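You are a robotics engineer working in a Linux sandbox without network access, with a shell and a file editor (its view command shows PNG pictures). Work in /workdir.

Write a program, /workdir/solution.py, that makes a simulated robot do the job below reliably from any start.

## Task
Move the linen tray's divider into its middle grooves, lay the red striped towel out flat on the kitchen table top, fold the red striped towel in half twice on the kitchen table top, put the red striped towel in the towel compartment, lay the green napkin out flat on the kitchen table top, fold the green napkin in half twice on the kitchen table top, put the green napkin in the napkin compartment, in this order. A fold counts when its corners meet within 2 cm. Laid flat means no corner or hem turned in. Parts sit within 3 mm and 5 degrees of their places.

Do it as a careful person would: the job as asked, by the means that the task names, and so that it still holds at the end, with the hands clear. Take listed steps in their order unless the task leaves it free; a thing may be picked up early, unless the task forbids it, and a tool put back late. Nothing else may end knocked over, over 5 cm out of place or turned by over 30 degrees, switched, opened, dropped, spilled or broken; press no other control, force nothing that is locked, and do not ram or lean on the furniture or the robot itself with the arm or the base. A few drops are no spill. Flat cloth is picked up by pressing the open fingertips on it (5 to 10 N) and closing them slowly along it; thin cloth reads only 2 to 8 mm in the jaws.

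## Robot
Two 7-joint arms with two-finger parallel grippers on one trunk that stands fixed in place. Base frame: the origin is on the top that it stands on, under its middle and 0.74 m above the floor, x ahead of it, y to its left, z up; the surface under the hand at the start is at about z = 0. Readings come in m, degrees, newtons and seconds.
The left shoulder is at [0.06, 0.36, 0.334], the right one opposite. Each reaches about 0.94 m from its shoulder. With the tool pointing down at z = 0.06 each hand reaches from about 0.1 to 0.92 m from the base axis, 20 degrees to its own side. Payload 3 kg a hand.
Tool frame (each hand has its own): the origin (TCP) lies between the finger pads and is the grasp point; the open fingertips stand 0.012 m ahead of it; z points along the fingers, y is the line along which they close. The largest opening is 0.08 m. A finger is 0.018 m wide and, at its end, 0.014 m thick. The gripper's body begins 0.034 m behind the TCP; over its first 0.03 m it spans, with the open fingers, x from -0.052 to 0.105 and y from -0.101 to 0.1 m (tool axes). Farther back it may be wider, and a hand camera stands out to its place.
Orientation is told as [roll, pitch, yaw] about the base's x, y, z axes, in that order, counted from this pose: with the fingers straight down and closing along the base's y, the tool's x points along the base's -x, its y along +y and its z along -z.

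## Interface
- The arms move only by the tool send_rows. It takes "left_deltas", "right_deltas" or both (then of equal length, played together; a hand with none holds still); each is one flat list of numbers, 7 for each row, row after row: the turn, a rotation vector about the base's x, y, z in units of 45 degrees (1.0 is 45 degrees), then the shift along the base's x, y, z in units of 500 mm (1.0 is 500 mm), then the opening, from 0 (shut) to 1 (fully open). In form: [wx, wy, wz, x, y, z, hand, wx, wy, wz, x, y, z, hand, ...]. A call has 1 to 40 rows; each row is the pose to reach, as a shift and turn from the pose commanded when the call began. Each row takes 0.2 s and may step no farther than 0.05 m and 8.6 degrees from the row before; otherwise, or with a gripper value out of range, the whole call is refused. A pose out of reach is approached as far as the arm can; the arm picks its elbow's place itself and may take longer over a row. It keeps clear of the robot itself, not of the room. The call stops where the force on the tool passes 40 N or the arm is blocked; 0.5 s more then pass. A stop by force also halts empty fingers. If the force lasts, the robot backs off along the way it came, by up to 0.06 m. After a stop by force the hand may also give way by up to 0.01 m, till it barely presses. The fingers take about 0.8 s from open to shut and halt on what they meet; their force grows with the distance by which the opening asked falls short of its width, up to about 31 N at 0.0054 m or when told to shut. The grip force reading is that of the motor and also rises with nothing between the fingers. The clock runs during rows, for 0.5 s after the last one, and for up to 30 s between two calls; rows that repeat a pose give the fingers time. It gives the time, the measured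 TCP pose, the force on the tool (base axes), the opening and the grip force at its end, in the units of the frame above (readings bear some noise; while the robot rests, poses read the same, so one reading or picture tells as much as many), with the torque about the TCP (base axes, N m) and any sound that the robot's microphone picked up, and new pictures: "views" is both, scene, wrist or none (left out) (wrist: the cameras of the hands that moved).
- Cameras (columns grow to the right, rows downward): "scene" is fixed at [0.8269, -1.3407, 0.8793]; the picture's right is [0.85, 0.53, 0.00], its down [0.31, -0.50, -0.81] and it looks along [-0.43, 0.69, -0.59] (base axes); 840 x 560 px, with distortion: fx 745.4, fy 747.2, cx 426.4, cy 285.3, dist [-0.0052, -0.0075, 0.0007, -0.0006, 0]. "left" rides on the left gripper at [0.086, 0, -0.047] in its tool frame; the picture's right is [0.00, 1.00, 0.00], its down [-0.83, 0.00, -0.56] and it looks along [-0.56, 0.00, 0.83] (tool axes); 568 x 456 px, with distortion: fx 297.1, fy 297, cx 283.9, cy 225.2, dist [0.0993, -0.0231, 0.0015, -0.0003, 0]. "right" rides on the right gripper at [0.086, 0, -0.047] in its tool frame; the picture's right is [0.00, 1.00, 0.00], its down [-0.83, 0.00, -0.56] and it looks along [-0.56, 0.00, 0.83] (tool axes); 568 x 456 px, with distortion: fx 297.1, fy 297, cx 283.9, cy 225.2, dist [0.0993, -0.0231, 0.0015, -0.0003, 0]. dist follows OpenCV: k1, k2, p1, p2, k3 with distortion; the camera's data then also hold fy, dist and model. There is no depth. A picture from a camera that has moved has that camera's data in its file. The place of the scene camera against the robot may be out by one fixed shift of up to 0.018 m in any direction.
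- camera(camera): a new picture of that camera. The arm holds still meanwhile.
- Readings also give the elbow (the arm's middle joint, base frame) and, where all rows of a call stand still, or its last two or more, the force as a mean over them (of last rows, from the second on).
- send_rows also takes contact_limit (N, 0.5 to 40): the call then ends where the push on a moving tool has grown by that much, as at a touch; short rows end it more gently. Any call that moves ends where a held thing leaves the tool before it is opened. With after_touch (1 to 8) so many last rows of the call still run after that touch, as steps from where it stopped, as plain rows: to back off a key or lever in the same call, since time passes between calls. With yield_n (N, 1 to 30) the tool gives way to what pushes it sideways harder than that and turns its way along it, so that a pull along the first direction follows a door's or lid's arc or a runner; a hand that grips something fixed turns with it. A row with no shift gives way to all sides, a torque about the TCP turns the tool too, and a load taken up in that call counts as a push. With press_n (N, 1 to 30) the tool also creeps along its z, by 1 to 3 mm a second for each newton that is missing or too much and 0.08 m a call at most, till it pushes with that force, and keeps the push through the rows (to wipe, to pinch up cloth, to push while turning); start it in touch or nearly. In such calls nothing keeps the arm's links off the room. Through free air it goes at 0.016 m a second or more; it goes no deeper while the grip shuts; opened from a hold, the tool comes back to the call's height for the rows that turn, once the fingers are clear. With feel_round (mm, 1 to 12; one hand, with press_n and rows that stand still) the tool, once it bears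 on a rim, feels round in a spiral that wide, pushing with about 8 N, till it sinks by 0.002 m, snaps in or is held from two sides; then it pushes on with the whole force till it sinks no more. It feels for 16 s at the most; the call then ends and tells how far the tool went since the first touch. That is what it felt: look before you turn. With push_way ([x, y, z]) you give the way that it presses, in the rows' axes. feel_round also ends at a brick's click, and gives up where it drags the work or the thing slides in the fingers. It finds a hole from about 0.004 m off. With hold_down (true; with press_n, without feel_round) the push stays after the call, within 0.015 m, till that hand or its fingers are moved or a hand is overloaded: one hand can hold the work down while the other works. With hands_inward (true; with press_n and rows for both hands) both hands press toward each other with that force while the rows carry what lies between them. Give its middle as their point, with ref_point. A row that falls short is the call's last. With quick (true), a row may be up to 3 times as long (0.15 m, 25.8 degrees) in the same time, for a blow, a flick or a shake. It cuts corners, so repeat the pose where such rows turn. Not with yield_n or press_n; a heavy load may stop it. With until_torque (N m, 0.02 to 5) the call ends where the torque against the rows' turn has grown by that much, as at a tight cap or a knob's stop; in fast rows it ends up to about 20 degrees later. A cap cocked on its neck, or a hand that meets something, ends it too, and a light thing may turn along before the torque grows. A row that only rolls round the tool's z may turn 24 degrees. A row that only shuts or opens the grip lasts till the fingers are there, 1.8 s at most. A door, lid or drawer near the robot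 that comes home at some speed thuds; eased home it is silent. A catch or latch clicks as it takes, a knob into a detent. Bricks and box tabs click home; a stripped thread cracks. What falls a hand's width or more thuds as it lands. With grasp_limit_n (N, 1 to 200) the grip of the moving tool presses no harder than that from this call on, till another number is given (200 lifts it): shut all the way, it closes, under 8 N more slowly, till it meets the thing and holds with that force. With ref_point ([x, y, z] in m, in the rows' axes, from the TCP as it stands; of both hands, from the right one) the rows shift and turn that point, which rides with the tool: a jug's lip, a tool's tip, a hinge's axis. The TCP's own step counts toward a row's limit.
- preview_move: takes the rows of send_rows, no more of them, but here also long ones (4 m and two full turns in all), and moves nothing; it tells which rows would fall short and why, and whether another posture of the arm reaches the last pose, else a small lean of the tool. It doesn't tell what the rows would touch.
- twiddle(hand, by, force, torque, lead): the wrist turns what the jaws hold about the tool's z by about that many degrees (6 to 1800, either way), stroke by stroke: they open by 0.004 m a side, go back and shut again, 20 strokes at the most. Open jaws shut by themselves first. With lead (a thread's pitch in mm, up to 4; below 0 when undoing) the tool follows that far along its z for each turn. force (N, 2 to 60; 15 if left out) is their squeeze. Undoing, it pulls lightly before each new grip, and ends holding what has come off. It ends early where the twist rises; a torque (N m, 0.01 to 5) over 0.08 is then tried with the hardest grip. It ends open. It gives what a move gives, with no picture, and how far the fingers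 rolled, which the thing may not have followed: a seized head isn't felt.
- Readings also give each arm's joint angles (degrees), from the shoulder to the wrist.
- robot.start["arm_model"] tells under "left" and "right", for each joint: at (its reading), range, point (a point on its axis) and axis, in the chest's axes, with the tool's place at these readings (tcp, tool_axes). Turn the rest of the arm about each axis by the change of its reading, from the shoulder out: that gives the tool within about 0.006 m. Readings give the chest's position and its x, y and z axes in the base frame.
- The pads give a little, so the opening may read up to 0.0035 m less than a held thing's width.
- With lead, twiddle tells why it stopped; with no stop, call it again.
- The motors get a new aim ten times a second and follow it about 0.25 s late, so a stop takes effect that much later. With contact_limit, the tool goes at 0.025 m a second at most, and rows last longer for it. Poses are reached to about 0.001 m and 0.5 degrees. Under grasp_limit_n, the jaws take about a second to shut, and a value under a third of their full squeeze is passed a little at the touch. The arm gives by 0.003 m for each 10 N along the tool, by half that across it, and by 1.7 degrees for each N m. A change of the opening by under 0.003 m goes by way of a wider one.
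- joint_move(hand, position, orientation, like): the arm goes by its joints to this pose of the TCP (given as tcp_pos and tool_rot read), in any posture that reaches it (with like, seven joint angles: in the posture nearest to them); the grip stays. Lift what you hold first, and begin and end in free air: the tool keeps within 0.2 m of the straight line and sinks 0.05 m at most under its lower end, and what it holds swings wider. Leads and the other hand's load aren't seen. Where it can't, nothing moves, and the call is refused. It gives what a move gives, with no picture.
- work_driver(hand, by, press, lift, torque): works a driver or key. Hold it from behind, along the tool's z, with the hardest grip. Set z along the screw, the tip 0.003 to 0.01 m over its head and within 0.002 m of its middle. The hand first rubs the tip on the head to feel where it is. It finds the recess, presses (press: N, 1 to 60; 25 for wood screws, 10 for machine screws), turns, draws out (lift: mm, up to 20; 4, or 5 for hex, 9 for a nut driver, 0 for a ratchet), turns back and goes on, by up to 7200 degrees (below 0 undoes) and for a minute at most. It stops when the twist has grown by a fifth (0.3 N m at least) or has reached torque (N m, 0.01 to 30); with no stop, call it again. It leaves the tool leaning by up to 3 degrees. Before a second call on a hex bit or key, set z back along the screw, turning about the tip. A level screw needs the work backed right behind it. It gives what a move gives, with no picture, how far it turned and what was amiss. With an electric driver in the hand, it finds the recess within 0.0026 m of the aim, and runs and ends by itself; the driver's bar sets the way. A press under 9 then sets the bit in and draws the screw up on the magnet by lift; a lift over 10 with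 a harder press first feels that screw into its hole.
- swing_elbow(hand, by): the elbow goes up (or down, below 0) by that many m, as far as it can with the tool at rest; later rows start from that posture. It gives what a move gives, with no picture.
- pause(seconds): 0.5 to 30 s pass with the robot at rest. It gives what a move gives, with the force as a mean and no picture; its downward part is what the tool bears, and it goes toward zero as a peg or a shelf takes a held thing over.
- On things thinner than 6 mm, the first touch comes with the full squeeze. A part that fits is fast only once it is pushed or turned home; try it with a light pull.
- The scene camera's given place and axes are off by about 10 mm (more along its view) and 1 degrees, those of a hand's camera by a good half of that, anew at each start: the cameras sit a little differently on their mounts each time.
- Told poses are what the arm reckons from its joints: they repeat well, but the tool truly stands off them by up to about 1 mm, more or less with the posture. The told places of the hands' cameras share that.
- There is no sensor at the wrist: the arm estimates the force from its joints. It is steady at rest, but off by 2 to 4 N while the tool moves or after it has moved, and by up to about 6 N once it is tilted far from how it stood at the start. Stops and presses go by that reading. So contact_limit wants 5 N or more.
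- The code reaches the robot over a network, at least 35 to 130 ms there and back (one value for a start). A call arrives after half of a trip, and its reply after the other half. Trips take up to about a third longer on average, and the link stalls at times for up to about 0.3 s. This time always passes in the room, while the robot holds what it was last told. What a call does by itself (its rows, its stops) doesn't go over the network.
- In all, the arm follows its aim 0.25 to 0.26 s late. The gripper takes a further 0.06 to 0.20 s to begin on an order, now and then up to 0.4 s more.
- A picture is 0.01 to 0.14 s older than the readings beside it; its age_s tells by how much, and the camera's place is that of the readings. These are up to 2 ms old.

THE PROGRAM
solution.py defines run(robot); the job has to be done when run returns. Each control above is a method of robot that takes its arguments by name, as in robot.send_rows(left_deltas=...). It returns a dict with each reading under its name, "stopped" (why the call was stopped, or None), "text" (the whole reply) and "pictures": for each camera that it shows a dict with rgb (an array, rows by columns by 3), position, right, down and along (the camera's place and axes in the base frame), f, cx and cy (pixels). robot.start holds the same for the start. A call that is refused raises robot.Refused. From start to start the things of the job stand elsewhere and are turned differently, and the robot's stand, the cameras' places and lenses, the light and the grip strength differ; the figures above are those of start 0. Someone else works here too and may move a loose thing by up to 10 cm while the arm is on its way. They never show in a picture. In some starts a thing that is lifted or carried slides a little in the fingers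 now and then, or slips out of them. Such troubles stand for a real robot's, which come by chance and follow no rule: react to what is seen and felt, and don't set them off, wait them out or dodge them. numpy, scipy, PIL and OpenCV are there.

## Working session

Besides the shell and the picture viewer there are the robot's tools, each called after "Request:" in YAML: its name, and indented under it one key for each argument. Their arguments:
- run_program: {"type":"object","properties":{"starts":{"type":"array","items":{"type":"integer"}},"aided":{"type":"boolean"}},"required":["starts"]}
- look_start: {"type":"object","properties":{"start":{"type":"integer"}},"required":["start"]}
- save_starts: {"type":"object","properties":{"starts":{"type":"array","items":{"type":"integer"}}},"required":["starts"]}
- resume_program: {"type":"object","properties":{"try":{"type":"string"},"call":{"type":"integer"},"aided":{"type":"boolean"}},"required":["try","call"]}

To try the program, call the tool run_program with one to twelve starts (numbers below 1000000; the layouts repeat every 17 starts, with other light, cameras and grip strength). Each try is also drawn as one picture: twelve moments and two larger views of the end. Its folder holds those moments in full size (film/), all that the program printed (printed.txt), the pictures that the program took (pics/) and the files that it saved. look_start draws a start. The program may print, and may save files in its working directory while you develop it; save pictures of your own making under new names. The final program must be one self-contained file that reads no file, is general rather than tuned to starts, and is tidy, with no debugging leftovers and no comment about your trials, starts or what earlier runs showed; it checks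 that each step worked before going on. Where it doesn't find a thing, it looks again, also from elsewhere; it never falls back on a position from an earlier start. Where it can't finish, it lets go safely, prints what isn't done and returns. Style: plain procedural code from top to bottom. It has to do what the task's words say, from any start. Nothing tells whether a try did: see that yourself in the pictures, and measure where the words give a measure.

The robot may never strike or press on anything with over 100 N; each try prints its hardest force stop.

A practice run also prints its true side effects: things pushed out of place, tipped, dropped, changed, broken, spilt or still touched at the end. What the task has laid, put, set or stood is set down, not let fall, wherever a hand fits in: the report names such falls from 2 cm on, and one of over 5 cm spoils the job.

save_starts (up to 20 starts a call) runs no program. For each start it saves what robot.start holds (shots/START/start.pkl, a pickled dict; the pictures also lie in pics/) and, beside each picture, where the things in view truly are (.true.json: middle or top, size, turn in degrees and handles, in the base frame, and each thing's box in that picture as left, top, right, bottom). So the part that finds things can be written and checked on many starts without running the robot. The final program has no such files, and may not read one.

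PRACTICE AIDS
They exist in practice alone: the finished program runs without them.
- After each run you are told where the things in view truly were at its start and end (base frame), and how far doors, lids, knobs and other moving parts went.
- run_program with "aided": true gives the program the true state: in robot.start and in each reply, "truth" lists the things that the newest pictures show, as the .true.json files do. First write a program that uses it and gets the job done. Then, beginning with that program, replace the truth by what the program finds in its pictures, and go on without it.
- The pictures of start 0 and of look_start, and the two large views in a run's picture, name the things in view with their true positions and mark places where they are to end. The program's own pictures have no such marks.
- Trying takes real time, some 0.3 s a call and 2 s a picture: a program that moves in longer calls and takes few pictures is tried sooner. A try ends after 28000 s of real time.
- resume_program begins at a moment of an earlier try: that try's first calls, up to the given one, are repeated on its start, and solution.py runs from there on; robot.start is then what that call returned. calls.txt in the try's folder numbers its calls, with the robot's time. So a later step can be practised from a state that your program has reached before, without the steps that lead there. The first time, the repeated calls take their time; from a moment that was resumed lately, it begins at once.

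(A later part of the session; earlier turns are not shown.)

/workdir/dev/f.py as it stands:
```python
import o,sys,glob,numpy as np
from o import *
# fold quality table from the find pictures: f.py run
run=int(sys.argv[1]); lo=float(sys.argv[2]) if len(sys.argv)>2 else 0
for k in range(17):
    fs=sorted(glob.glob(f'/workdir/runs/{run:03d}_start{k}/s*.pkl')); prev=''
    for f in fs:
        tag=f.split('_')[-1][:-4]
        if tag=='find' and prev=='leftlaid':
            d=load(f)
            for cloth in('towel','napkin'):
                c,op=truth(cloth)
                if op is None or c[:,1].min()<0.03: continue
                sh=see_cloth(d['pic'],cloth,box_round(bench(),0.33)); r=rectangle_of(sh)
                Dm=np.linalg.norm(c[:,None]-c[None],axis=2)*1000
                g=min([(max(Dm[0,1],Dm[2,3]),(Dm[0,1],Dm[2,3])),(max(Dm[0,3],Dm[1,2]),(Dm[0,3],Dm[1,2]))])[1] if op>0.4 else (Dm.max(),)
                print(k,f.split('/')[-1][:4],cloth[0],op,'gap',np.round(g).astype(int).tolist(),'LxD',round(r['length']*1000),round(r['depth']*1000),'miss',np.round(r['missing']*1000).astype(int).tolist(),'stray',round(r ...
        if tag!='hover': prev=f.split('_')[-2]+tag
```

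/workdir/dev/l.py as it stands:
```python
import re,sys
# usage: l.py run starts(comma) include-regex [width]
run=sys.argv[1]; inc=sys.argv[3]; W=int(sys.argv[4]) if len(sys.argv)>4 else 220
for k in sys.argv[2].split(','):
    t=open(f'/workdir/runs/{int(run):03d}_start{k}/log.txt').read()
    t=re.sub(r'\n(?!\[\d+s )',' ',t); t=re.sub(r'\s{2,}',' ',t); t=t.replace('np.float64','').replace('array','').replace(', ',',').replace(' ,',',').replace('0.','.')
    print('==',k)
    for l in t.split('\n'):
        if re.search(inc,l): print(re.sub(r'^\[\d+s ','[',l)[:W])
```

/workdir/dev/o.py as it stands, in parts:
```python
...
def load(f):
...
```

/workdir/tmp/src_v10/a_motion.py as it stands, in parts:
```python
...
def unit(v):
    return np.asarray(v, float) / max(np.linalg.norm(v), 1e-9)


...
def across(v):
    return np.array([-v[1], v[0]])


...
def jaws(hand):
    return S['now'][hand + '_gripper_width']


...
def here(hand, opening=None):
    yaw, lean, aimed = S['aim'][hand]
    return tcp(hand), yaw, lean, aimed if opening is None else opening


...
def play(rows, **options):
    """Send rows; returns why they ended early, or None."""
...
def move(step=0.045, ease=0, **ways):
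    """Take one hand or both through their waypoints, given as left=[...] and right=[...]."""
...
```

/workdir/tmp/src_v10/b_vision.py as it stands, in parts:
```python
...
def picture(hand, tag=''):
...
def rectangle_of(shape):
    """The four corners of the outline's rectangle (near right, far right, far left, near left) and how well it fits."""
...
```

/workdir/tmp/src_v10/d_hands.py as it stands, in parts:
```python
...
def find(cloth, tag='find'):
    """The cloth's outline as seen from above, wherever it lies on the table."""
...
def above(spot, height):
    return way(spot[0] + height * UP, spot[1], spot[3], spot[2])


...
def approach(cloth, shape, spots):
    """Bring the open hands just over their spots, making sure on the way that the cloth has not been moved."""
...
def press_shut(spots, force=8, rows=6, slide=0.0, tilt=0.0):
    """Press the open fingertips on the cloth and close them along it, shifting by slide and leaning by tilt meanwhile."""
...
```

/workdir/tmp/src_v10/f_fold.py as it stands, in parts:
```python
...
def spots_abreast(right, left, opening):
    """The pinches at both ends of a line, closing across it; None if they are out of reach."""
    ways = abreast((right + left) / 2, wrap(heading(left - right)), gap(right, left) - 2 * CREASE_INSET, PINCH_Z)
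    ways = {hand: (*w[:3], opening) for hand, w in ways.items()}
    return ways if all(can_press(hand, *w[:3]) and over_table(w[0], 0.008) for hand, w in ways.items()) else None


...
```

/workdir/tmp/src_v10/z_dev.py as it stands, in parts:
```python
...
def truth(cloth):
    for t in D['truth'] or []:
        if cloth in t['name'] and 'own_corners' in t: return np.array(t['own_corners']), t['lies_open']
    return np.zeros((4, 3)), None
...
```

View /workdir/tmp/m.jpg

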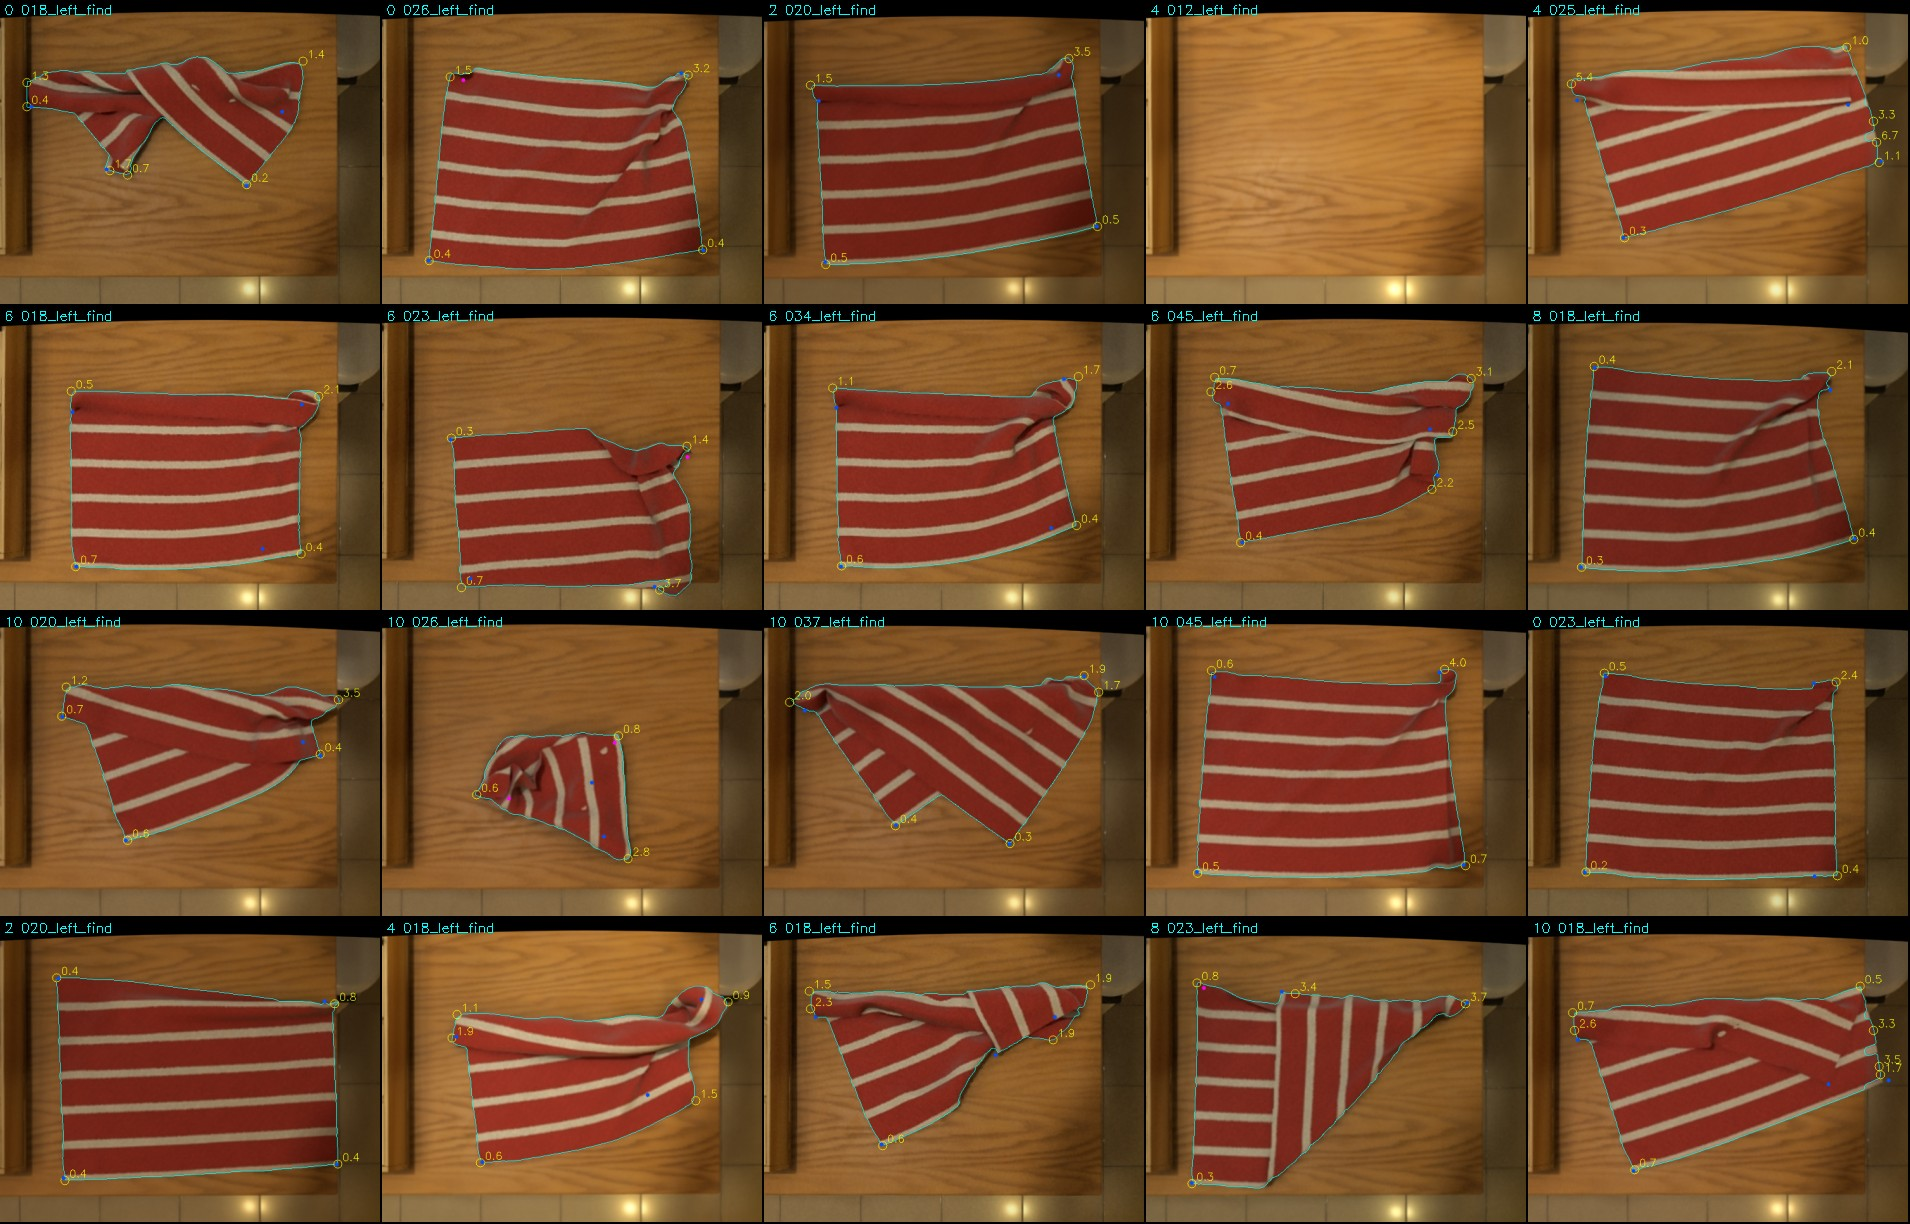

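```bash
cd /workdir/dev; python l.py 16 3,7,9,11 'TROUBLE.*blocked' 330 | awk '/==/{n=0} {if(n++<3) print}'; python l.py 16 7,11,8,4 'FOLD|TWO|PINCH|40 N|meet' 260 | tail -60; cat ed.py
```

```text
== 3
[446.6 c216] TROUBLE stopped in row 26 (left hand): the arm was blocked (arm near the other arm); the commanded pose is now the measured one L [.573,.315,.251] [0,0,179] F[0,-1,1] w.054 g0 q[3,0,1,130,0,48,-175] R [.289,.32,.16] [0,0,-1] F[0,0,1] w.0496 g0 q[76,40,-6,84,4,55,69]
[457.8 c219] TROUBLE stopped in row 25 (left hand): the arm was blocked (arm near the other arm); the commanded pose is now the measured one L [.573,.314,.256] [0,0,-179] F[0,-1,0] w.0496 g0 q[2,0,2,130,0,49,-173] R [.29,.315,.162] [0,0,0] F[0,0,0] w.0498 g0 q[74,39,-4,85,3,54,69]
== 7
[131.1 c67] TROUBLE stopped in row 24 (left hand): the arm was blocked (arm near the other arm); the commanded pose is now the measured one L [.568,.297,.258] [0,-1,-176] F[0,1,0] w.0521 g0 q[0,0,6,130,0,51,-169] R [.284,.298,.165] [0,0,0] F[0,-1,0] w.05 g0 q[74,35,-3,92,2,51,69]
[142.6 c70] TROUBLE stopped in row 24 (left hand): the arm was blocked (arm near the other arm); the commanded pose is now the measured one L [.568,.297,.258] [0,-1,-176] F[0,0,0] w.0519 g0 q[0,0,6,130,0,51,-169] R [.285,.298,.165] [0,0,0] F[0,0,1] w.05 g0 q[73,36,-2,91,1,52,70]
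== 9
[324.7 c167] TROUBLE stopped in row 25 (left hand): the arm was blocked (arm near the other arm); the commanded pose is now the measured one L [.581,.329,.252] [0,0,-177] F[0,0,-1] w.0499 g0 q[0,1,3,129,0,49,-174] R [.29,.321,.16] [0,0,1] F[0,2,1] w.0499 g0 q[72,41,-2,83,1,55,69]
[398.5 c203] TROUBLE stopped in row 25 (left hand): the arm was blocked (arm near the other arm); the commanded pose is now the measured one L [.582,.334,.239] [0,0,-178] F[0,0,-1] w.0497 g0 q[2,2,0,129,0,48,-175] R [.29,.326,.154] [0,0,1] F[-2,3,0] w.0497 g0 q[70,42,2,82,-2,55,71]
== 11
[282.9 c161] TROUBLE stopped in row 26 (left hand): the arm was blocked (arm near the other arm); the commanded pose is now the measured one L [.58,.336,.225] [0,-1,-177] F[0,-2,0] w.0503 g0 q[5,4,-2,129,0,47,-175] R [.288,.325,.149] [0,-1,2] F[0,1,0] w.0496 g0 q[72,42,0,84,0,53,70]
[487.8 c275] PINCH ok L [.449,.301,.014] [0,0,-160] F[1,-1,7] w.002 g23 q[-3,22,6,152,-25,5,-133]
[525.4 c292] PINCH ok R [.476,.305,.015] [0,-9,96] F[-1,0,8] w.0027 g40 q[61,66,-7,62,17,45,-49]
== 8
[42.9 c24] PINCH ok R [.282,-.739,.018] [0,0,62] F[-1,-1,9] w.0032 g34 q[-61,24,1,146,-2,9,-119]
[75.6 c37] !! stopped in row 10 (left hand): the force on the tool passed its limit at 40 N (the readings are from after the [] L [.406,.278,.016] [0,-2,-170] F[1,0,2] w.0035 g34 q[19,18,-1,158,19,5,-172]
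[79.1 c39] PINCH ok L [.406,.278,.014] [0,-2,-170] F[3,-1,7] w.0035 g32 q[18,19,-1,158,19,4,-172]
[118.8 c57] PINCH ok R [.506,.257,.014] [0,0,119] F[-2,-1,8] w.0024 g34 q[-102,-73,139,61,45,59,-83]
[161.0 c77] PINCH ok R [.563,.104,.015] [0,8,96] F[0,-3,10] w.0024 g34 q[25,55,23,84,-34,52,-32]
[161.0 c77] PINCH ok L [.524,.492,.014] [0,0,-83] F[0,0,8] w.0024 g34 q[-10,28,-3,137,7,14,-105]
[212.6 c108] PINCH ok R [.302,.294,.015] [0,-7,-1] F[0,-1,7] w.0024 g34 q[51,54,22,88,-38,42,95]
[212.6 c108] PINCH ok L [.588,.288,.015] [0,-7,178] F[1,-1,8] w.0024 g23 q[9,33,-1,122,3,31,-176]
[218.1 c111] FOLD hung L [.576,.066,.236] [0,-8,-179] F[0,0,0] w.0024 g22 q[23,17,5,108,2,61,-152] R [.291,.065,.236] [0,-8,0] F[0,0,2] w.0024 g34 q[31,-5,32,140,-6,40,68] [[.585,.066,.023],[.281,.048,.023],[.275,.088,.025],[.582,.072,.022]]
[223.5 c113] FOLD laid L [.577,.37,.02] [0,-8,-179] F[1,-1,2] w.0024 g23 q[2,31,-2,125,2,30,-182] R [.291,.37,.021] [0,-7,0] F[0,-1,2] w.0024 g34 q[59,66,22,63,-35,53,89] [[.591,.171,.003],[.277,.171,.007],[.273,.173,.001],[.589,.176,.001]]
[248.4 c127] PINCH ok R [.435,.193,.016] [0,-8,88] F[0,2,8] w.0035 g32 q[41,47,14,102,-13,25,-26]
[248.4 c127] PINCH ok L [.437,.371,.015] [0,-8,-90] F[0,-2,10] w.0042 g34 q[20,21,-13,150,61,14,-144]
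[248.4 c128] TWO .0035 .0042 [[.567,.17,.002],[.304,.17,.007],[.297,.171,.001],[.569,.175,.001]]
[253.8 c131] FOLD hung L [.645,.338,.184] [0,-8,-89] F[0,-2,2] w.0042 g34 q[27,19,-28,118,24,46,-106] R [.644,.16,.184] [0,-7,89] F[-1,0,2] w.0035 g32 q[29,51,17,65,-8,59,-46] [[.664,.139,.04],[.609,.134,.051],[.661,.144,.03],[.666,.145,.033]]
[258.0 c133] FOLD laid L [.429,.354,.025] [0,-8,-89] F[3,-1,3] w.0046 g34 q[18,18,-10,153,57,13,-138] R [.43,.176,.025] [0,-7,90] F[0,0,5] w.0035 g32 q[39,44,15,106,-13,24,-27] [[.561,.148,.004],[.537,.144,.001],[.561,.15,.002],[.562,.153,.003]]
[308.0 c163] PINCH ok R [.437,.172,.018] [0,-8,89] F[-1,0,7] w.0042 g28 q[34,46,19,105,-20,25,-23]
[31.1 c164] PINCH ok L [.44,.348,.016] [0,-8,-90] F[-1,-1,8] w.0046 g34 q[15,21,-6,151,57,12,-138]
[347.4 c184] PINCH ok R [.502,-.822,.014] [0,0,19] F[-2,-2,8] w.0021 g32 q[-50,44,4,104,-5,31,-61]
[38.1 c198] PINCH ok L [.384,.307,.014] [0,-3,-168] F[0,-1,6] w.0021 g34 q[37,19,-15,158,53,8,-200]
[416.6 c215] PINCH ok R [.483,.242,.014] [0,0,104] F[-1,0,8] w.0021 g25 q[23,72,48,71,-55,59,-25]
[457.7 c235] PINCH ok R [.547,.233,.014] [0,-3,111] F[0,0,6] w.0021 g24 q[53,65,-5,62,9,50,-65]
[457.7 c235] PINCH ok L [.452,.48,.014] [0,0,-69] F[0,-1,11] w.0021 g31 q[12,25,-19,147,46,11,-120]
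[514.2 c267] PINCH ok R [.292,.324,.015] [0,-8,0] F[-1,0,6] w.0021 g21 q[78,55,-7,82,-3,40,77]
[514.2 c267] PINCH ok L [.584,.32,.015] [0,-8,179] F[0,0,9] w.0021 g34 q[21,34,-15,123,17,32,-188]
[519.5 c270] FOLD hung L [.576,.066,.183] [0,-8,-179] F[0,1,2] w.0021 g34 q[38,22,-10,110,9,55,-157] R [.285,.066,.183] [0,-7,0] F[0,-2,1] w.0021 g21 q[74,1,-11,142,-12,33,73] [[.27,.05,.024],[.27,.064,.023],[.589,.07,.022],[.591,.056,.024]]
[524.1 c272] FOLD laid L [.576,.317,.02] [0,-8,-179] F[0,0,1] w.0021 g34 q[19,32,-13,125,16,32,-186] R [.285,.316,.02] [0,-8,0] F[0,-2,1] w.0021 g21 q[78,53,-6,86,-4,38,77] [[.269,.17,.003],[.266,.173,.001],[.593,.171,.001],[.593,.171,.01]]
[551.5 c286] PINCH ok R [.434,.193,.015] [0,-7,90] F[1,1,8] w.0038 g34 q[54,46,1,102,8,25,-41]
[551.5 c286] PINCH ok L [.433,.315,.015] [0,-8,-89] F[1,-2,8] w.0024 g34 q[125,-34,-138,150,-68,15,-38]
[551.5 c287] TWO .0038 .0024 [[.294,.174,.004],[.284,.182,.001],[.566,.172,.001],[.566,.174,.01]]
[557.0 c290] FOLD hung L [.644,.283,.187] [0,-8,-90] F[0,-2,0] w.0024 g34 q[124,-38,-113,117,-35,50,-61] R [.644,.16,.186] [0,-7,90] F[0,0,1] w.0038 g34 q[41,49,0,65,7,59,-53] [[.622,.125,.046],[.632,.159,.01],[.639,.125,.045],[.649,.128,.048]]
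[561.4 c292] FOLD laid L [.426,.298,.025] [0,-8,-90] F[2,-1,3] w.0024 g34 q[126,-31,-136,152,-66,14,-38] R [.426,.176,.025] [0,-7,89] F[0,0,2] w.0038 g34 q[54,42,1,107,8,24,-42] [[.553,.142,.001],[.586,.176,.001],[.552,.141,.001],[.551,.143,.01]] 
== 4
[41.7 c24] PINCH ok R [.203,-.56,.015] [0,12,-62] F[0,1,10] w.002 g25 q[-136,-57,112,163,90,60,-47]
[79.3 c44] PINCH ok R [.222,-.559,.015] [0,8,-71] F[1,2,8] w.0023 g30 q[-156,-28,127,163,80,29,-37]
[116.5 c61] PINCH ok L [.561,.348,.015] [0,0,-63] F[0,-1,9] w.0027 g30 q[9,29,-6,134,11,16,-70]
[143.7 c75] PINCH ok R [.355,.322,.015] [0,0,115] F[2,1,7] w.0023 g26 q[-80,-76,127,68,60,62,-72]
[179.0 c92] PINCH ok R [.424,.143,.015] [0,11,87] F[1,2,7] w.0027 g30 q[-84,-59,133,97,42,54,-54]
[217.6 c111] !! stopped in row 10 (left hand): the force on the tool passed its limit at 40 N (the readings are from after the [] R [.519,.164,.014] [0,0,106] F[1,0,0] w.0023 g30 q[35,53,15,87,-19,41,-46] L [.413,.523,.015] [0,0,-73] F[0,0,0] w.0027 g31 q[-17,
[22.9 c112] !! stopped in row 8 (left hand): the force on the tool passed its limit at 40 N (the readings are from after the [] R [.52,.165,.014] [0,0,106] F[0,1,1] w.0023 g30 q[35,53,15,87,-19,41,-46] L [.414,.523,.014] [0,0,-73] F[0,-1,0] w.0027 g30 q[-17,21
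[224.0 c113] !! stopped in row 9 (left hand): the force on the tool passed its limit at 40 N (the readings are from after the [] R [.521,.166,.014] [0,0,106] F[0,0,1] w.0023 g30 q[35,53,15,87,-19,41,-46] L [.414,.523,.014] [0,0,-73] F[-1,0,0] w.0027 g30 q[-17,
[224.8 c114] PINCH ok R [.521,.166,.014] [0,0,106] F[0,0,0] w.0023 g30 q[35,53,15,87,-19,41,-46]
[224.8 c114] PINCH ok L [.414,.523,.014] [0,0,-73] F[0,0,1] w.0027 g30 q[-17,21,-3,153,15,5,-109]
[28.0 c145] PINCH ok R [.299,.295,.015] [0,-7,1] F[1,2,7] w.0027 g22 q[59,52,13,89,-29,39,89]
[28.0 c145] PINCH ok L [.586,.298,.015] [0,-8,-179] F[0,0,7] w.0027 g23 q[13,33,-6,123,8,31,-179]
[285.6 c148] FOLD hung L [.574,.067,.236] [0,-8,-179] F[0,0,-2] w.0027 g22 q[28,17,0,109,4,61,-153] R [.289,.065,.234] [0,-7,0] F[0,2,0] w.0027 g22 q[44,-4,18,140,-8,40,69] [[.285,.061,.02],[.586,.068,.023],[.589,.058,.023],[.283,.047,.021]]
[291.5 c150] FOLD laid L [.576,.37,.032] [0,-8,179] F[0,0,-1] w.0027 g23 q[6,29,-6,126,6,31,-185] R [.291,.37,.033] [0,-8,0] F[1,0,-1] w.0027 g22 q[64,63,13,65,-25,52,86] [[.283,.179,.004],[.596,.187,.001],[.594,.179,.008],[.279,.176,.008]]
[314.0 c163] PINCH ok R [.438,.202,.016] [0,-7,90] F[2,1,14] w.0051 g18 q[35,50,21,98,-23,28,-22]
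[314.0 c163] PINCH ok L [.436,.379,.015] [0,-8,-89] F[-2,0,15] w.0047 g25 q[24,22,-19,150,65,17,-147]
[314.0 c164] TWO .0051 .0047 [[.305,.18,.004],[.576,.185,.001],[.573,.178,.006],[.303,.177,.007]]
[319.5 c167] FOLD hung L [.642,.339,.182] [0,-8,-89] F[0,1,-1] w.0047 g24 q[32,20,-33,118,26,47,-107] R [.642,.16,.178] [0,-8,90] F[0,0,0] w.0047 g30 q[24,52,25,67,-15,59,-42] [[.621,.146,.029],[.649,.147,.025],[.654,.142,.029],[.619,.143,.03]]
[323.4 c169] FOLD laid L [.428,.354,.036] [0,-7,-89] F[1,0,-1] w.0047 g25 q[26,16,-18,154,58,15,-137] R [.429,.176,.036] [0,-7,90] F[2,0,-2] w.0047 g30 q[33,44,21,106,-21,26,-22] [[.548,.156,.002],[.556,.157,.003],[.555,.152,.011],[.544,.153,.001]]
[355.7 c184] PINCH ok R [.416,.356,.017] [0,-11,43] F[1,0,8] w.0066 g15 q[52,69,19,60,-31,43,35]
[394.3 c202] PINCH ok L [.372,.288,.019] [0,-6,-167] F[-2,0,11] w.0023 g20 q[30,16,-9,161,37,9,-184]
[424.2 c216] PINCH ok R [.491,.288,.015] [0,-6,18] F[0,2,6] w.0027 g29 q[43,68,21,61,-30,50,52]
[488.1 c242] PINCH ok L [.511,.386,.016] [0,0,-49] F[0,1,10] w.0031 g30 q[-3,25,0,143,-1,10,-51]
[521.2 c259] PINCH ok R [.38,.189,.014] [0,0,172] F[0,2,7] w.0023 g30 q[33,48,26,103,-34,36,-91]
[559.3 c274] PINCH ok L [.459,.25,.016] [0,0,-177] F[1,3,4] w.0023 g30 q[13,22,1,150,-2,7,-161]
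class F:
    def __init__(s,name): s.p='/workdir/src/'+name; s.t=open(s.p).read()
    def sub(s,a,b):
        assert s.t.count(a)==1,(s.t.count(a),a)
        s.t=s.t.replace(a,b); return s
    def span(s,a,b,new):
        i=s.t.index(a); j=s.t.index(b,i) if b else len(s.t)
        s.t=s.t[:i]+new+s.t[j:]; return s
    def __enter__(s): return s
    def __exit__(s,e,*a):
        if e is None: open(s.p,'w').write(s.t)
```

```bash
cd /workdir/dev; for r in 11 12 13 14 15 16; do for d in ../runs/0${r}_start*; do k=${d##*start}; if grep -q 'TWO\|FOLD' $d/log.txt 2>/dev/null; then python s.py $r $k 2>/dev/null | grep -E '==|\[1 |TWO' | cut -c1-170 | sed "s/^==/== $r/"; fi; done; done; python f.py 14; python f.py 15; python f.py 16
```

```text
== 13 6 lane: 6,cloth: towel,drop: 0.019,sym: True,beyond: 0.018,first: 0,plow: [0.05,7],both: Tru
== 13 7 lane: 7,cloth: napkin,drop: 0.019,sym: True,beyond: 0.018,first: 0,plow: [0.05,7],both: Tr
== 13 8 lane: 8,cloth: towel,drop: 0.05,sym: False,beyond: 0.018,first: 1,plow: [0.05,7],both: Fal
== 14 1 lane: 1,cloth: napkin,drop: 0.019,sym: False,beyond: 0.018,first: 0,plow: [0.04,5],both: T
  287s[1 0.49] R21 TWO * R23 TWO * R21 TWO * R3 TWO R23 TWO !the fingers do not get both layers! 
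  388s[1 0.51] e0.3 R16 hang.454 e0.5 L23 hang.342 e1.3 * R21 hang.359 e1.6 L16 (row 3 (left hand): LEFT TOOL; the commande) T.298 T.472 !the cloth slipped out! 
== 14 10 lane: 10,cloth: towel,drop: 0.07,sym: True,beyond: 0.005,first: 2,plow: [0.04,5],both: Tru
  236s[1 0.5] * R26 TWO RX152 TWO (40N) L2 FOLD FOLD 
  630s[N 0.5] LENIENT 1 * R24 TWO (reach:row 1 (row 1: meet the other arm; short by 0.0) (reach:row 1 (row 1: meet the other arm; short by 0.0) !out of reach!
== 14 11 lane: 11,cloth: napkin,drop: 0.07,sym: True,beyond: 0.005,first: 2,plow: [0.04,5],both: Tr
  228s[1 0.49] * R34 TWO (40N) * L17 FOLD FOLD 
== 14 2 lane: 2,cloth: towel,drop: 0.05,sym: True,beyond: 0.005,first: 1,plow: [0.04,5],both: True
  257s[1 0.51] R4 TWO (40N) (40N) (40N) * Lmiss !a pinch missed! 
== 14 6 lane: 6,cloth: towel,drop: 0.019,sym: True,beyond: 0.018,first: 0,plow: [0.05,7],both: Tru
  348s[1 0.5] R25 TWO R39 TWO L25 FOLD FOLD 
== 14 7 lane: 7,cloth: napkin,drop: 0.019,sym: True,beyond: 0.018,first: 0,plow: [0.05,7],both: Tr
  222s[1 0.49] R25 TWO R36 TWO L25 FOLD FOLD 
  574s[1 0.51] * R21 TWO * R27 TWO * R29 TWO * R27 TWO RX124 TWO * L19 FOLD FOLD TB ^^^^^^^^^^^^^^^^^^^^^^ SystemError: dev clock cap 
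== 14 8 lane: 8,cloth: towel,drop: 0.05,sym: False,beyond: 0.018,first: 1,plow: [0.05,7],both: Fal
  442s[1 0.51] R38 TWO * L21 FOLD FOLD 
== 14 9 lane: 9,cloth: napkin,drop: 0.05,sym: False,beyond: 0.018,first: 1,plow: [0.05,7],both: Fa
  447s[1 0.48] R5 TWO (40N) (40N) (40N) L31 FOLD FOLD 
== 15 0 lane: 0,cloth: towel,two: [0.05,8,6],open: 0.02,low: 0.02,plow: [0.04,0,0]
== 15 1 lane: 1,cloth: napkin,two: [0.05,8,6],open: 0.02,low: 0.02,plow: [0.03,0,-6]
== 15 2 lane: 2,cloth: towel,two: [0.06,10,7],open: 0.05,low: 0.02,plow: [0.04,0,-12]
== 16 0 lane: 0,cloth: towel,two: [0.05,8,6],open: 0.02,low: 0.02,plow: [0.04,0,0]
  353s[1 0.5] R25 * L46 TWO R24 TWO RX149 TWO FOLD FOLD 
== 16 11 lane: 11,cloth: napkin,two: [0.05,16,6],open: 0.02,low: 0.032,plow: [0.04,7,0]
  377s[1 0.49] (row 4 (left hand): the force on the tool passed its limit at ) (40N) (40N) R2 Lmiss TWO (reach:row 1 (row 1: meet the other arm; short by 0.0) (reach:row 
== 16 2 lane: 2,cloth: towel,two: [0.06,10,7],open: 0.05,low: 0.02,plow: [0.04,0,-12]
  259s[1 0.51] R25 L25 TWO * R43 TWO FOLD FOLD 
== 16 4 lane: 4,cloth: towel,two: [0.05,16,6],open: 0.02,low: 0.032,plow: [0.04,7,0]
  302s[1 0.5] R51 L47 TWO FOLD FOLD 
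== 16 7 lane: 7,cloth: napkin,two: [0.05,8,6],open: 0.02,low: 0.02,plow: [0.04,0,0]
  412s[1 0.5] (40N) (40N) (40N) R21 L17 TWO (reach:row 1 (row 1: meet the other arm; short by 0.0) (reach:row 1 (row 1: meet the other arm; short by 0.0) (reach:row 3 (ro
== 16 8 lane: 8,cloth: towel,two: [0.06,10,7],open: 0.05,low: 0.02,plow: [0.04,0,0]
  235s[1 0.51] R35 L42 TWO FOLD FOLD 
  536s[1 0.5] R38 L24 TWO FOLD FOLD
0 s039 t 0.5 gap [41, 8] LxD 219 319 miss [11, 3, 0, 0] stray 9 [[275,179,1],[590,175,1],[597,171,1],[306,191,25]]
0 s047 t 0.28 gap [63] LxD 223 171 miss [2, 27, 1, 0] stray 20 [[546,142,9],[589,174,10],[572,151,1],[529,157,1]]
2 s033 t 0.51 gap [7, 7] LxD 219 320 miss [5, 2, 1, 1] stray 5 [[593,170,2],[276,171,4],[276,177,1],[591,177,1]]
2 s040 t 0.26 gap [35] LxD 220 164 miss [3, 10, 5, 10] stray 9 [[568,151,4],[535,141,1],[562,155,1],[567,153,2]]
4 s038 t 0.5 gap [6, 11] LxD 219 318 miss [1, 2, 1, 1] stray 6 [[283,179,4],[596,187,1],[594,179,8],[279,176,8]]
4 s044 t 0.27 gap [15] LxD 220 162 miss [0, 4, 4, 3] stray 4 [[548,156,2],[556,157,3],[555,152,11],[544,153,1]]
7 s044 n 0.5 gap [5, 18] LxD 160 327 miss [3, 11, 8, 1] stray 8 [[278,171,3],[600,183,1],[608,199,1],[282,174,2]]
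8 s031 t 0.51 gap [6, 7] LxD 218 317 miss [4, 2, 1, 2] stray 4 [[591,171,3],[277,171,7],[273,173,2],[589,176,1]]
8 s037 t 0.27 gap [28] LxD 219 162 miss [3, 5, 2, 1] stray 4 [[567,150,4],[542,144,1],[566,152,2],[568,155,3]]
8 s069 n 0.5 gap [5, 9] LxD 161 324 miss [3, 2, 1, 1] stray 4 [[269,170,4],[266,173,1],[593,171,1],[593,171,10]]
11 s055 n 0.49 gap [16, 18] LxD 162 324 miss [7, 11, 2, 1] stray 8 [[275,182,6],[581,184,14],[593,186,1],[277,196,13]]
```

```bash
cd /workdir/dev; cat > w1.py <<'E'
from o import *
# two-layer pinches: corner shifts (mm in x) from the last find picture to the 'two' picture
for run in map(int,sys.argv[1].split(',')):
  for k in range(17):
    last=None
    for f in sorted(glob.glob(f'/workdir/runs/{run:03d}_start{k}/s*.pkl')):
        tag=f.split('_')[-1][:-4]
        if tag not in('find','two'): continue
        d=pickle.load(open(f,'rb')); D['truth']=d['truth']
        cs={c:truth(c)[0] for c in SIZE}; cloth=max(cs,key=lambda c:cs[c][:,1].mean() if cs[c].any() else -9); c=cs[cloth]
        if tag=='two':
            o_=np.lexsort((last[:,2],last[:,0]>0.44)); n=d['now']
            print(run,k,f.split('/')[-1][:4],cloth[0],'R%.1f L%.1f'%(n['right_gripper_width']*1e3,n['left_gripper_width']*1e3),'ids',o_,'dx(nb,nt,fb,ft)',np.round((c-last)[o_,0]*1e3),'y0',np.round(last[o_,1]*1e3),'Ry',round(n['right_tcp_pos'][1]*1e3),'Rx-mid',round((n['right_tcp_pos'][0]-last[:,0].mean())*1e3), 'z',n['right_tcp_pos'][2])
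        else: last=c
E
python w1.py 14,16; python o.py raw 4 470 ../runs/016_start{0,2,4,7,8,11}/s*_two.pkl
```

```text
14 1 s036 n R2.1 L49.9 ids [3 0 2 1] dx(nb,nt,fb,ft) [  7.  24. -10. -20.] y0 [198. 159. 170. 171.] Ry 176 Rx-mid -2 z 0.0144
14 1 s037 n R2.3 L49.9 ids [3 0 2 1] dx(nb,nt,fb,ft) [ 29.  56. -29. -41.] y0 [198. 159. 170. 171.] Ry 175 Rx-mid -3 z 0.0143
14 1 s038 n R2.1 L49.9 ids [3 0 2 1] dx(nb,nt,fb,ft) [ 25.  46. -22. -59.] y0 [198. 159. 170. 171.] Ry 177 Rx-mid -1 z 0.0141
14 1 s039 n R3.0 L49.9 ids [3 0 2 1] dx(nb,nt,fb,ft) [ 34.  63. -36. -61.] y0 [198. 159. 170. 171.] Ry 177 Rx-mid -2 z 0.014
14 1 s040 n R2.3 L49.9 ids [3 0 2 1] dx(nb,nt,fb,ft) [ 25.  57. -32. -54.] y0 [198. 159. 170. 171.] Ry 176 Rx-mid -2 z 0.0143
14 2 s035 t R4.0 L49.7 ids [2 1 0 3] dx(nb,nt,fb,ft) [ 18.  51. -46. -44.] y0 [193. 169. 159. 172.] Ry 179 Rx-mid 3 z 0.0154
14 6 s044 t R2.5 L49.8 ids [1 2 0 3] dx(nb,nt,fb,ft) [  9.  24.  -8. -24.] y0 [209. 162. 168. 164.] Ry 176 Rx-mid -5 z 0.0152
14 6 s045 t R3.9 L49.8 ids [1 2 0 3] dx(nb,nt,fb,ft) [ 23.  46. -28. -49.] y0 [209. 162. 168. 164.] Ry 176 Rx-mid -5 z 0.0154
14 7 s032 n R2.5 L50.0 ids [3 0 1 2] dx(nb,nt,fb,ft) [ 18.  24. -22. -19.] y0 [194. 163. 163. 163.] Ry 176 Rx-mid -7 z 0.015
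14 7 s033 n R3.6 L50.0 ids [3 0 1 2] dx(nb,nt,fb,ft) [ 37.  53. -48. -43.] y0 [194. 163. 163. 163.] Ry 177 Rx-mid -7 z 0.0149
14 7 s073 t R2.1 L50.0 ids [2 1 3 0] dx(nb,nt,fb,ft) [  8.  28. -10. -50.] y0 [196. 164. 169. 159.] Ry 174 Rx-mid -1 z 0.0148
14 7 s074 t R2.7 L50.0 ids [2 1 3 0] dx(nb,nt,fb,ft) [ 33.  59. -34. -88.] y0 [196. 164. 169. 159.] Ry 174 Rx-mid -1 z 0.015
14 7 s075 t R2.9 L50.0 ids [2 1 3 0] dx(nb,nt,fb,ft) [ 26.  50. -16. -57.] y0 [196. 164. 169. 159.] Ry 177 Rx-mid 0 z 0.0143
14 7 s076 t R2.7 L50.0 ids [2 1 3 0] dx(nb,nt,fb,ft) [ 44.  71. -24. -64.] y0 [196. 164. 169. 159.] Ry 176 Rx-mid 1 z 0.0146
14 7 s077 t R12.4 L50.0 ids [2 1 3 0] dx(nb,nt,fb,ft) [ 38.  59. -11. -46.] y0 [196. 164. 169. 159.] Ry 175 Rx-mid 0 z 0.0148
14 8 s052 t R3.8 L50.0 ids [2 1 0 3] dx(nb,nt,fb,ft) [ 25.  53. -47. -44.] y0 [193. 169. 160. 174.] Ry 178 Rx-mid 2 z 0.0152
14 9 s050 n R5.0 L49.9 ids [0 3 1 2] dx(nb,nt,fb,ft) [ 29.  30. -35. -42.] y0 [164. 211. 179. 150.] Ry 177 Rx-mid -6 z 0.0141
14 10 s036 t R2.6 L50.0 ids [1 2 0 3] dx(nb,nt,fb,ft) [  8.  29.  -8. -19.] y0 [188. 166. 168. 161.] Ry 179 Rx-mid 3 z 0.0145
14 10 s037 t R15.2 L50.0 ids [1 2 0 3] dx(nb,nt,fb,ft) [ 35.  55. -24. -24.] y0 [188. 166. 168. 161.] Ry 179 Rx-mid 4 z 0.0147
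14 10 s071 t R2.4 L50.0 ids [1 2 0 3] dx(nb,nt,fb,ft) [ 13.  25.  -7. -21.] y0 [175. 185. 200. 165.] Ry 180 Rx-mid 2 z 0.0152
14 11 s032 n R3.4 L49.6 ids [3 0 2 1] dx(nb,nt,fb,ft) [ 21.  39. -26. -26.] y0 [182. 161. 173. 160.] Ry 179 Rx-mid -4 z 0.0147
16 0 s042 t R2.5 L4.6 ids [0 3 1 2] dx(nb,nt,fb,ft) [ 12.  21.  -5. -21.] y0 [179. 191. 175. 171.] Ry 193 Rx-mid -5 z 0.0155
16 0 s043 t R2.4 L4.6 ids [0 3 1 2] dx(nb,nt,fb,ft) [ 28.  25.  -6. -26.] y0 [179. 191. 175. 171.] Ry 200 Rx-mid -5 z 0.0152
16 0 s044 t R14.9 L4.6 ids [0 3 1 2] dx(nb,nt,fb,ft) [ 48.  37. -15. -34.] y0 [179. 191. 175. 171.] Ry 202 Rx-mid -5 z 0.0154
16 2 s036 t R2.5 L2.5 ids [2 1 3 0] dx(nb,nt,fb,ft) [ 12.  25.  -8. -22.] y0 [177. 171. 177. 170.] Ry 193 Rx-mid 3 z 0.0164
16 2 s037 t R4.3 L2.5 ids [2 1 3 0] dx(nb,nt,fb,ft) [ 29.  46. -18. -25.] y0 [177. 171. 177. 170.] Ry 198 Rx-mid 4 z 0.0164
16 4 s041 t R5.1 L4.7 ids [0 3 1 2] dx(nb,nt,fb,ft) [ 22.  24. -20. -21.] y0 [179. 176. 187. 179.] Ry 202 Rx-mid 0 z 0.0159
16 7 s047 n R2.1 L1.7 ids [3 0 1 2] dx(nb,nt,fb,ft) [ 15.  57. -52. -13.] y0 [174. 171. 183. 199.] Ry 200 Rx-mid 2 z 0.0169
16 7 s048 n R2.9 L1.7 ids [3 0 1 2] dx(nb,nt,fb,ft) [ 13.  49. -70. -45.] y0 [174. 171. 183. 199.] Ry 201 Rx-mid -1 z 0.0151
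16 8 s034 t R3.5 L4.2 ids [2 1 3 0] dx(nb,nt,fb,ft) [ 24.  27. -20. -24.] y0 [173. 171. 176. 171.] Ry 193 Rx-mid 2 z 0.0161
16 8 s072 n R3.8 L2.4 ids [1 0 2 3] dx(nb,nt,fb,ft) [ 18.  25. -27. -27.] y0 [173. 170. 171. 171.] Ry 193 Rx-mid 4 z 0.0152
16 11 s058 n R2.0 L0.0 ids [0 3 2 1] dx(nb,nt,fb,ft) [ 19.  10.  -3. -16.] y0 [182. 196. 186. 184.] Ry 204 Rx-mid 0 z 0.0154
16 11 s059 n R10.9 L0.0 ids [0 3 2 1] dx(nb,nt,fb,ft) [ 42.  30. -20. -29.] y0 [182. 196. 186. 184.] Ry 204 Rx-mid -1 z 0.0152
```

View /workdir/tmp/m.jpg

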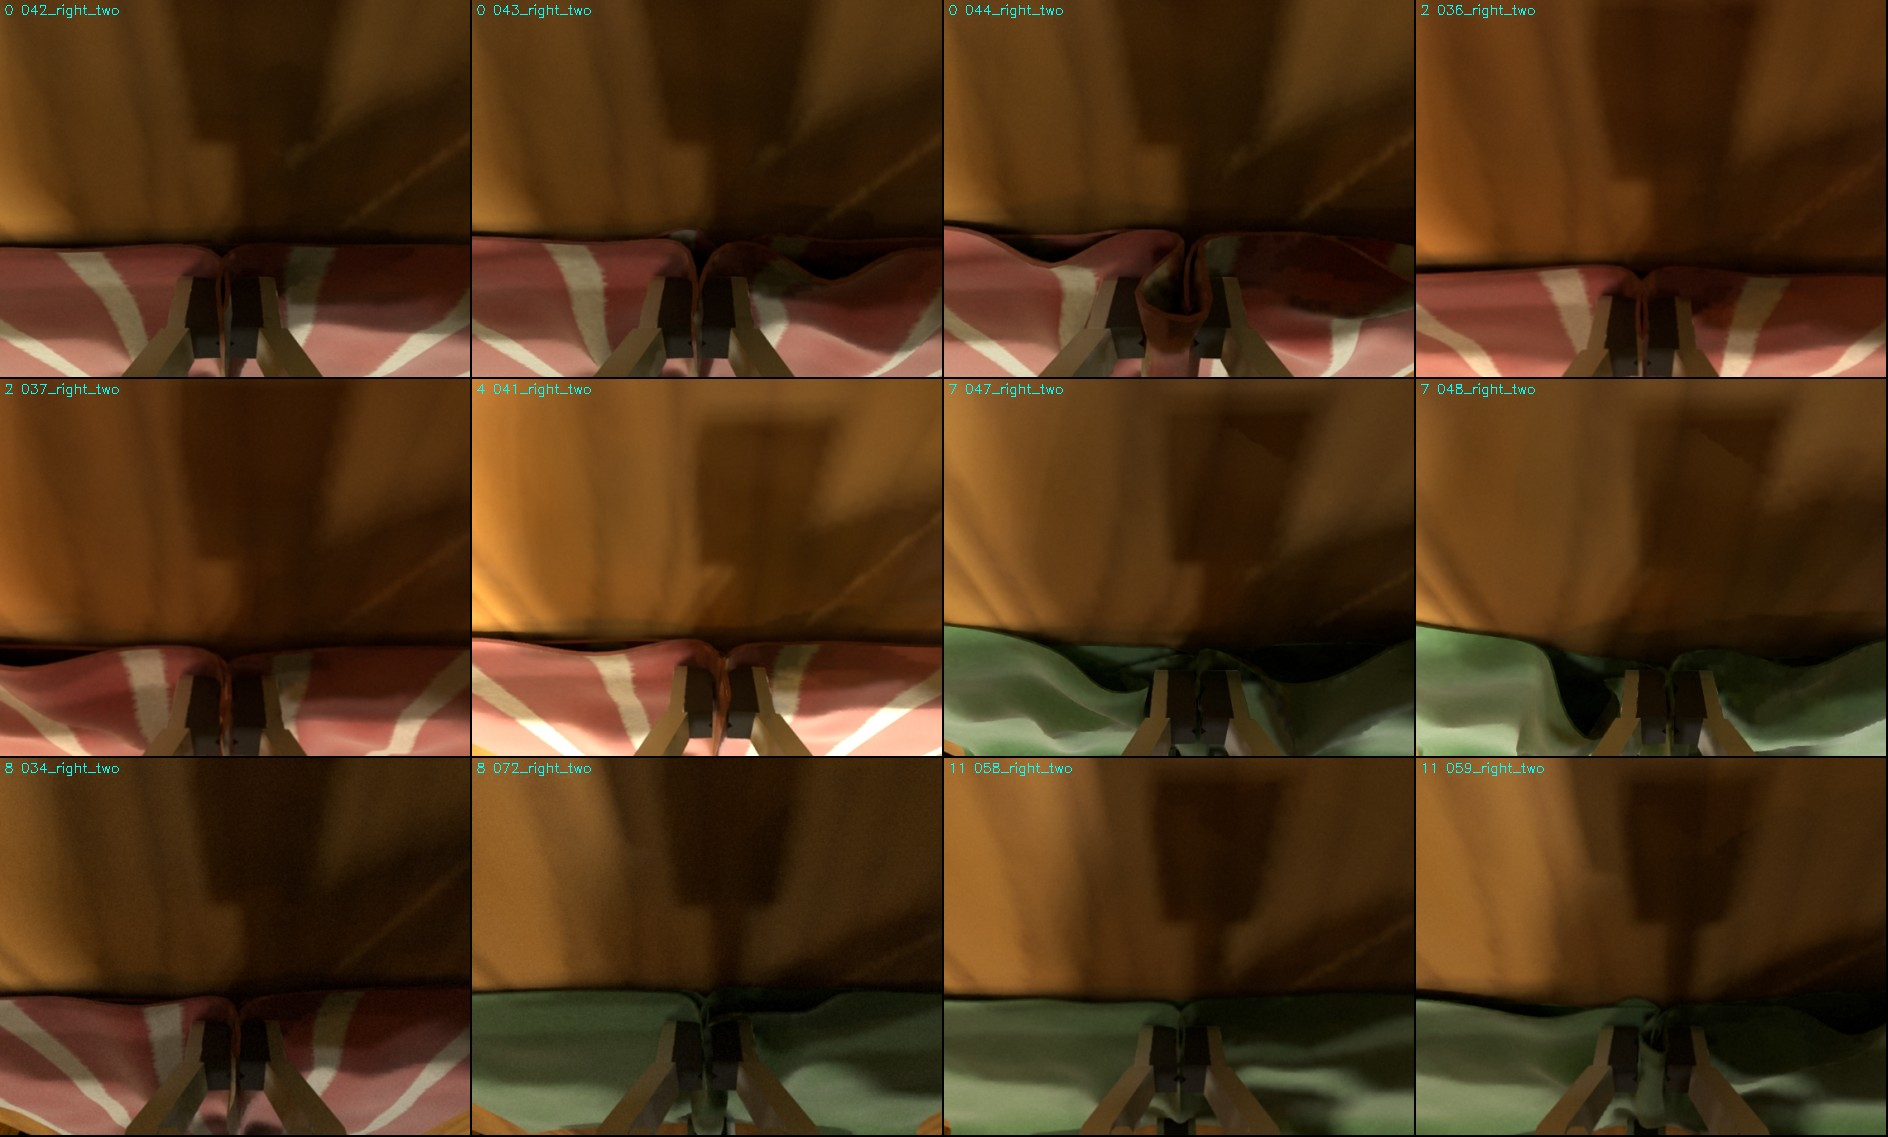

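```bash
cd /workdir; tail -3 runs/017_start2/calls.txt; tail -3 runs/018_start8/calls.txt; cat runs/017_start2/printed.txt | head; cat solution.py | head -30; cd dev; python l.py 16 2,8,4,7 'STATE [012]' 80 | uniq | head -50; sed -n '116,124p' ../runs/016_start8/calls.txt | cut -c1-150
```

```text
4 7.9 s pause
5 13.4 s pause
6 19.0 s pause
4 8.6 s pause
5 14.2 s pause
6 19.9 s pause
begin 1798054824.4430292 2.3
1798054831.4198973
1798054839.2463486
1798054846.7762344
import time
def run(robot):
    print('begin', time.time(), robot.start['clock'])
    for k in range(3):
        robot.pause(seconds=5)
        print(time.time())
== 2
[22.0 c115] STATE 0 0 1 1.0
[259.5 c134] STATE 1 1 0 .51
[309.8 c162] STATE 2 2 0 .26
[361.1 c194] STATE 2 2 1 .26
== 8
[199.0 c101] STATE 0 0 1 1.0
[235.6 c120] STATE 1 1 0 .51
[268.8 c139] STATE 2 2 0 .27
[498.8 c260] STATE 0 0 1 1.0
[536.0 c279] STATE 1 1 0 .5
== 4
[263.2 c138] STATE 0 0 1 1.0
[302.3 c156] STATE 1 1 0 .5
[333.0 c175] STATE 2 2 0 .27
== 7
[125.3 c66] STATE 0 0 0 .99
[136.8 c69] STATE 0 1 1 .99
[147.8 c72] STATE 0 1 1 .99
[159.2 c75] STATE 0 1 1 .99
[17.3 c78] STATE 0 1 1 .99
[181.8 c81] STATE 0 1 1 .99
[193.2 c84] STATE 0 1 1 .99
[204.8 c87] STATE 0 1 1 .99
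[215.8 c90] STATE 0 1 1 .99
[226.8 c93] STATE 0 1 1 .99
[238.0 c96] STATE 0 1 1 .99
[249.6 c99] STATE 0 1 1 .99
[26.7 c102] STATE 0 1 1 .99
[272.1 c105] STATE 0 1 1 .99
[282.8 c108] STATE 0 1 1 .99
[293.9 c111] STATE 0 1 1 .99
[305.1 c114] STATE 0 1 1 .99
[316.9 c117] STATE 0 1 1 .99
[328.9 c121] STATE 0 1 1 .99
[341.4 c125] STATE 0 1 1 .99
[353.9 c129] STATE 0 1 1 .99
[366.3 c133] STATE 0 1 1 .99
[378.8 c137] STATE 0 1 1 .99
[412.9 c155] STATE 1 1 0 .5
116 227.6 s send_rows
117 228.8 s send_rows
118 234.0 s send_rows
119 235.6 s swing_elbow
120 235.7 s camera
121 239.8 s send_rows
122 239.9 s camera
123 240.1 s camera
124 241.3 s send_rows
```

```bash
cd /workdir; mkdir -p dev/exp; cat > dev/mk.py <<'E'
# mk.py EXP RUN START CALL : build solution.py = src + embedded state + experiment
import sys,glob,pickle,numpy as np
exp,run,start,call=sys.argv[1],int(sys.argv[2]),sys.argv[3],int(sys.argv[4])
best=None
for f in sorted(glob.glob(f'/workdir/runs/{run:03d}_start{start}/s*.pkl')):
    d=pickle.load(open(f,'rb'))
    if d['calls']<=call: best=d;bf=f
print(bf,best['calls'])
src=''.join(open(f).read() for f in sorted(glob.glob('/workdir/src/[a-z]_*.py')))
src+=f'''
def dev_resume(robot):
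    S.update(pickle.loads({pickle.dumps(best['S'])!r}))
    S.update(robot=robot, now={{k: v for k, v in robot.start.items() if k != 'pictures'}})
    D['until'] = 1e5
'''
open('/workdir/solution.py','w').write(src+open(f'/workdir/dev/exp/{exp}.py').read())
E
cat > dev/exp/e1.py <<'E'

def T(tag, hand='right'):
    picture(hand, tag); c = truth(D['cloth'])[0]
    log(tag.upper(), 'R', jaws('right'), 'L', jaws('left'), (np.round((c - D['c0']) * 1000)).astype(int).tolist())
def unpinch(spots, force=6):
    play({h: [here(h, w) for w in [*np.linspace(jaws(h), s[3], 7), s[3]]] for h, s in spots.items()}, press_n=force)
    move(step=0.02, **{h: [above(s, 0.022)] for h, s in spots.items()})
def run(robot):
    dev_resume(robot); cloth = D['cloth'] = 'towel'
    try:
        shape = find(cloth); D['c0'] = truth(cloth)[0]; log(D['c0'])
        quad = rectangle_of(shape)['quad']; right, left = (quad[0] + quad[1]) / 2, (quad[2] + quad[3]) / 2
        along = unit(left - right); shift = -0.0015 * across(along)
        spots = spots_abreast(right + shift + 0.008 * along, left + shift + 0.006 * along, 0.05)
        approach(cloth, shape, spots)
        for k in range(3):
            press_shut({'left': spots['left']}, 10); T('lfirst')
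            press_shut({'right': spots['right']}, 10); T('two')
            unpinch({'right': spots['right']}); T('unr')
            unpinch({'left': spots['left']}); T('unl')
    except Exception:
        log(traceback.format_exc())
E
python dev/mk.py e1 16 8 120
```

```text
/workdir/runs/016_start8/s031_left_find.pkl 120
```

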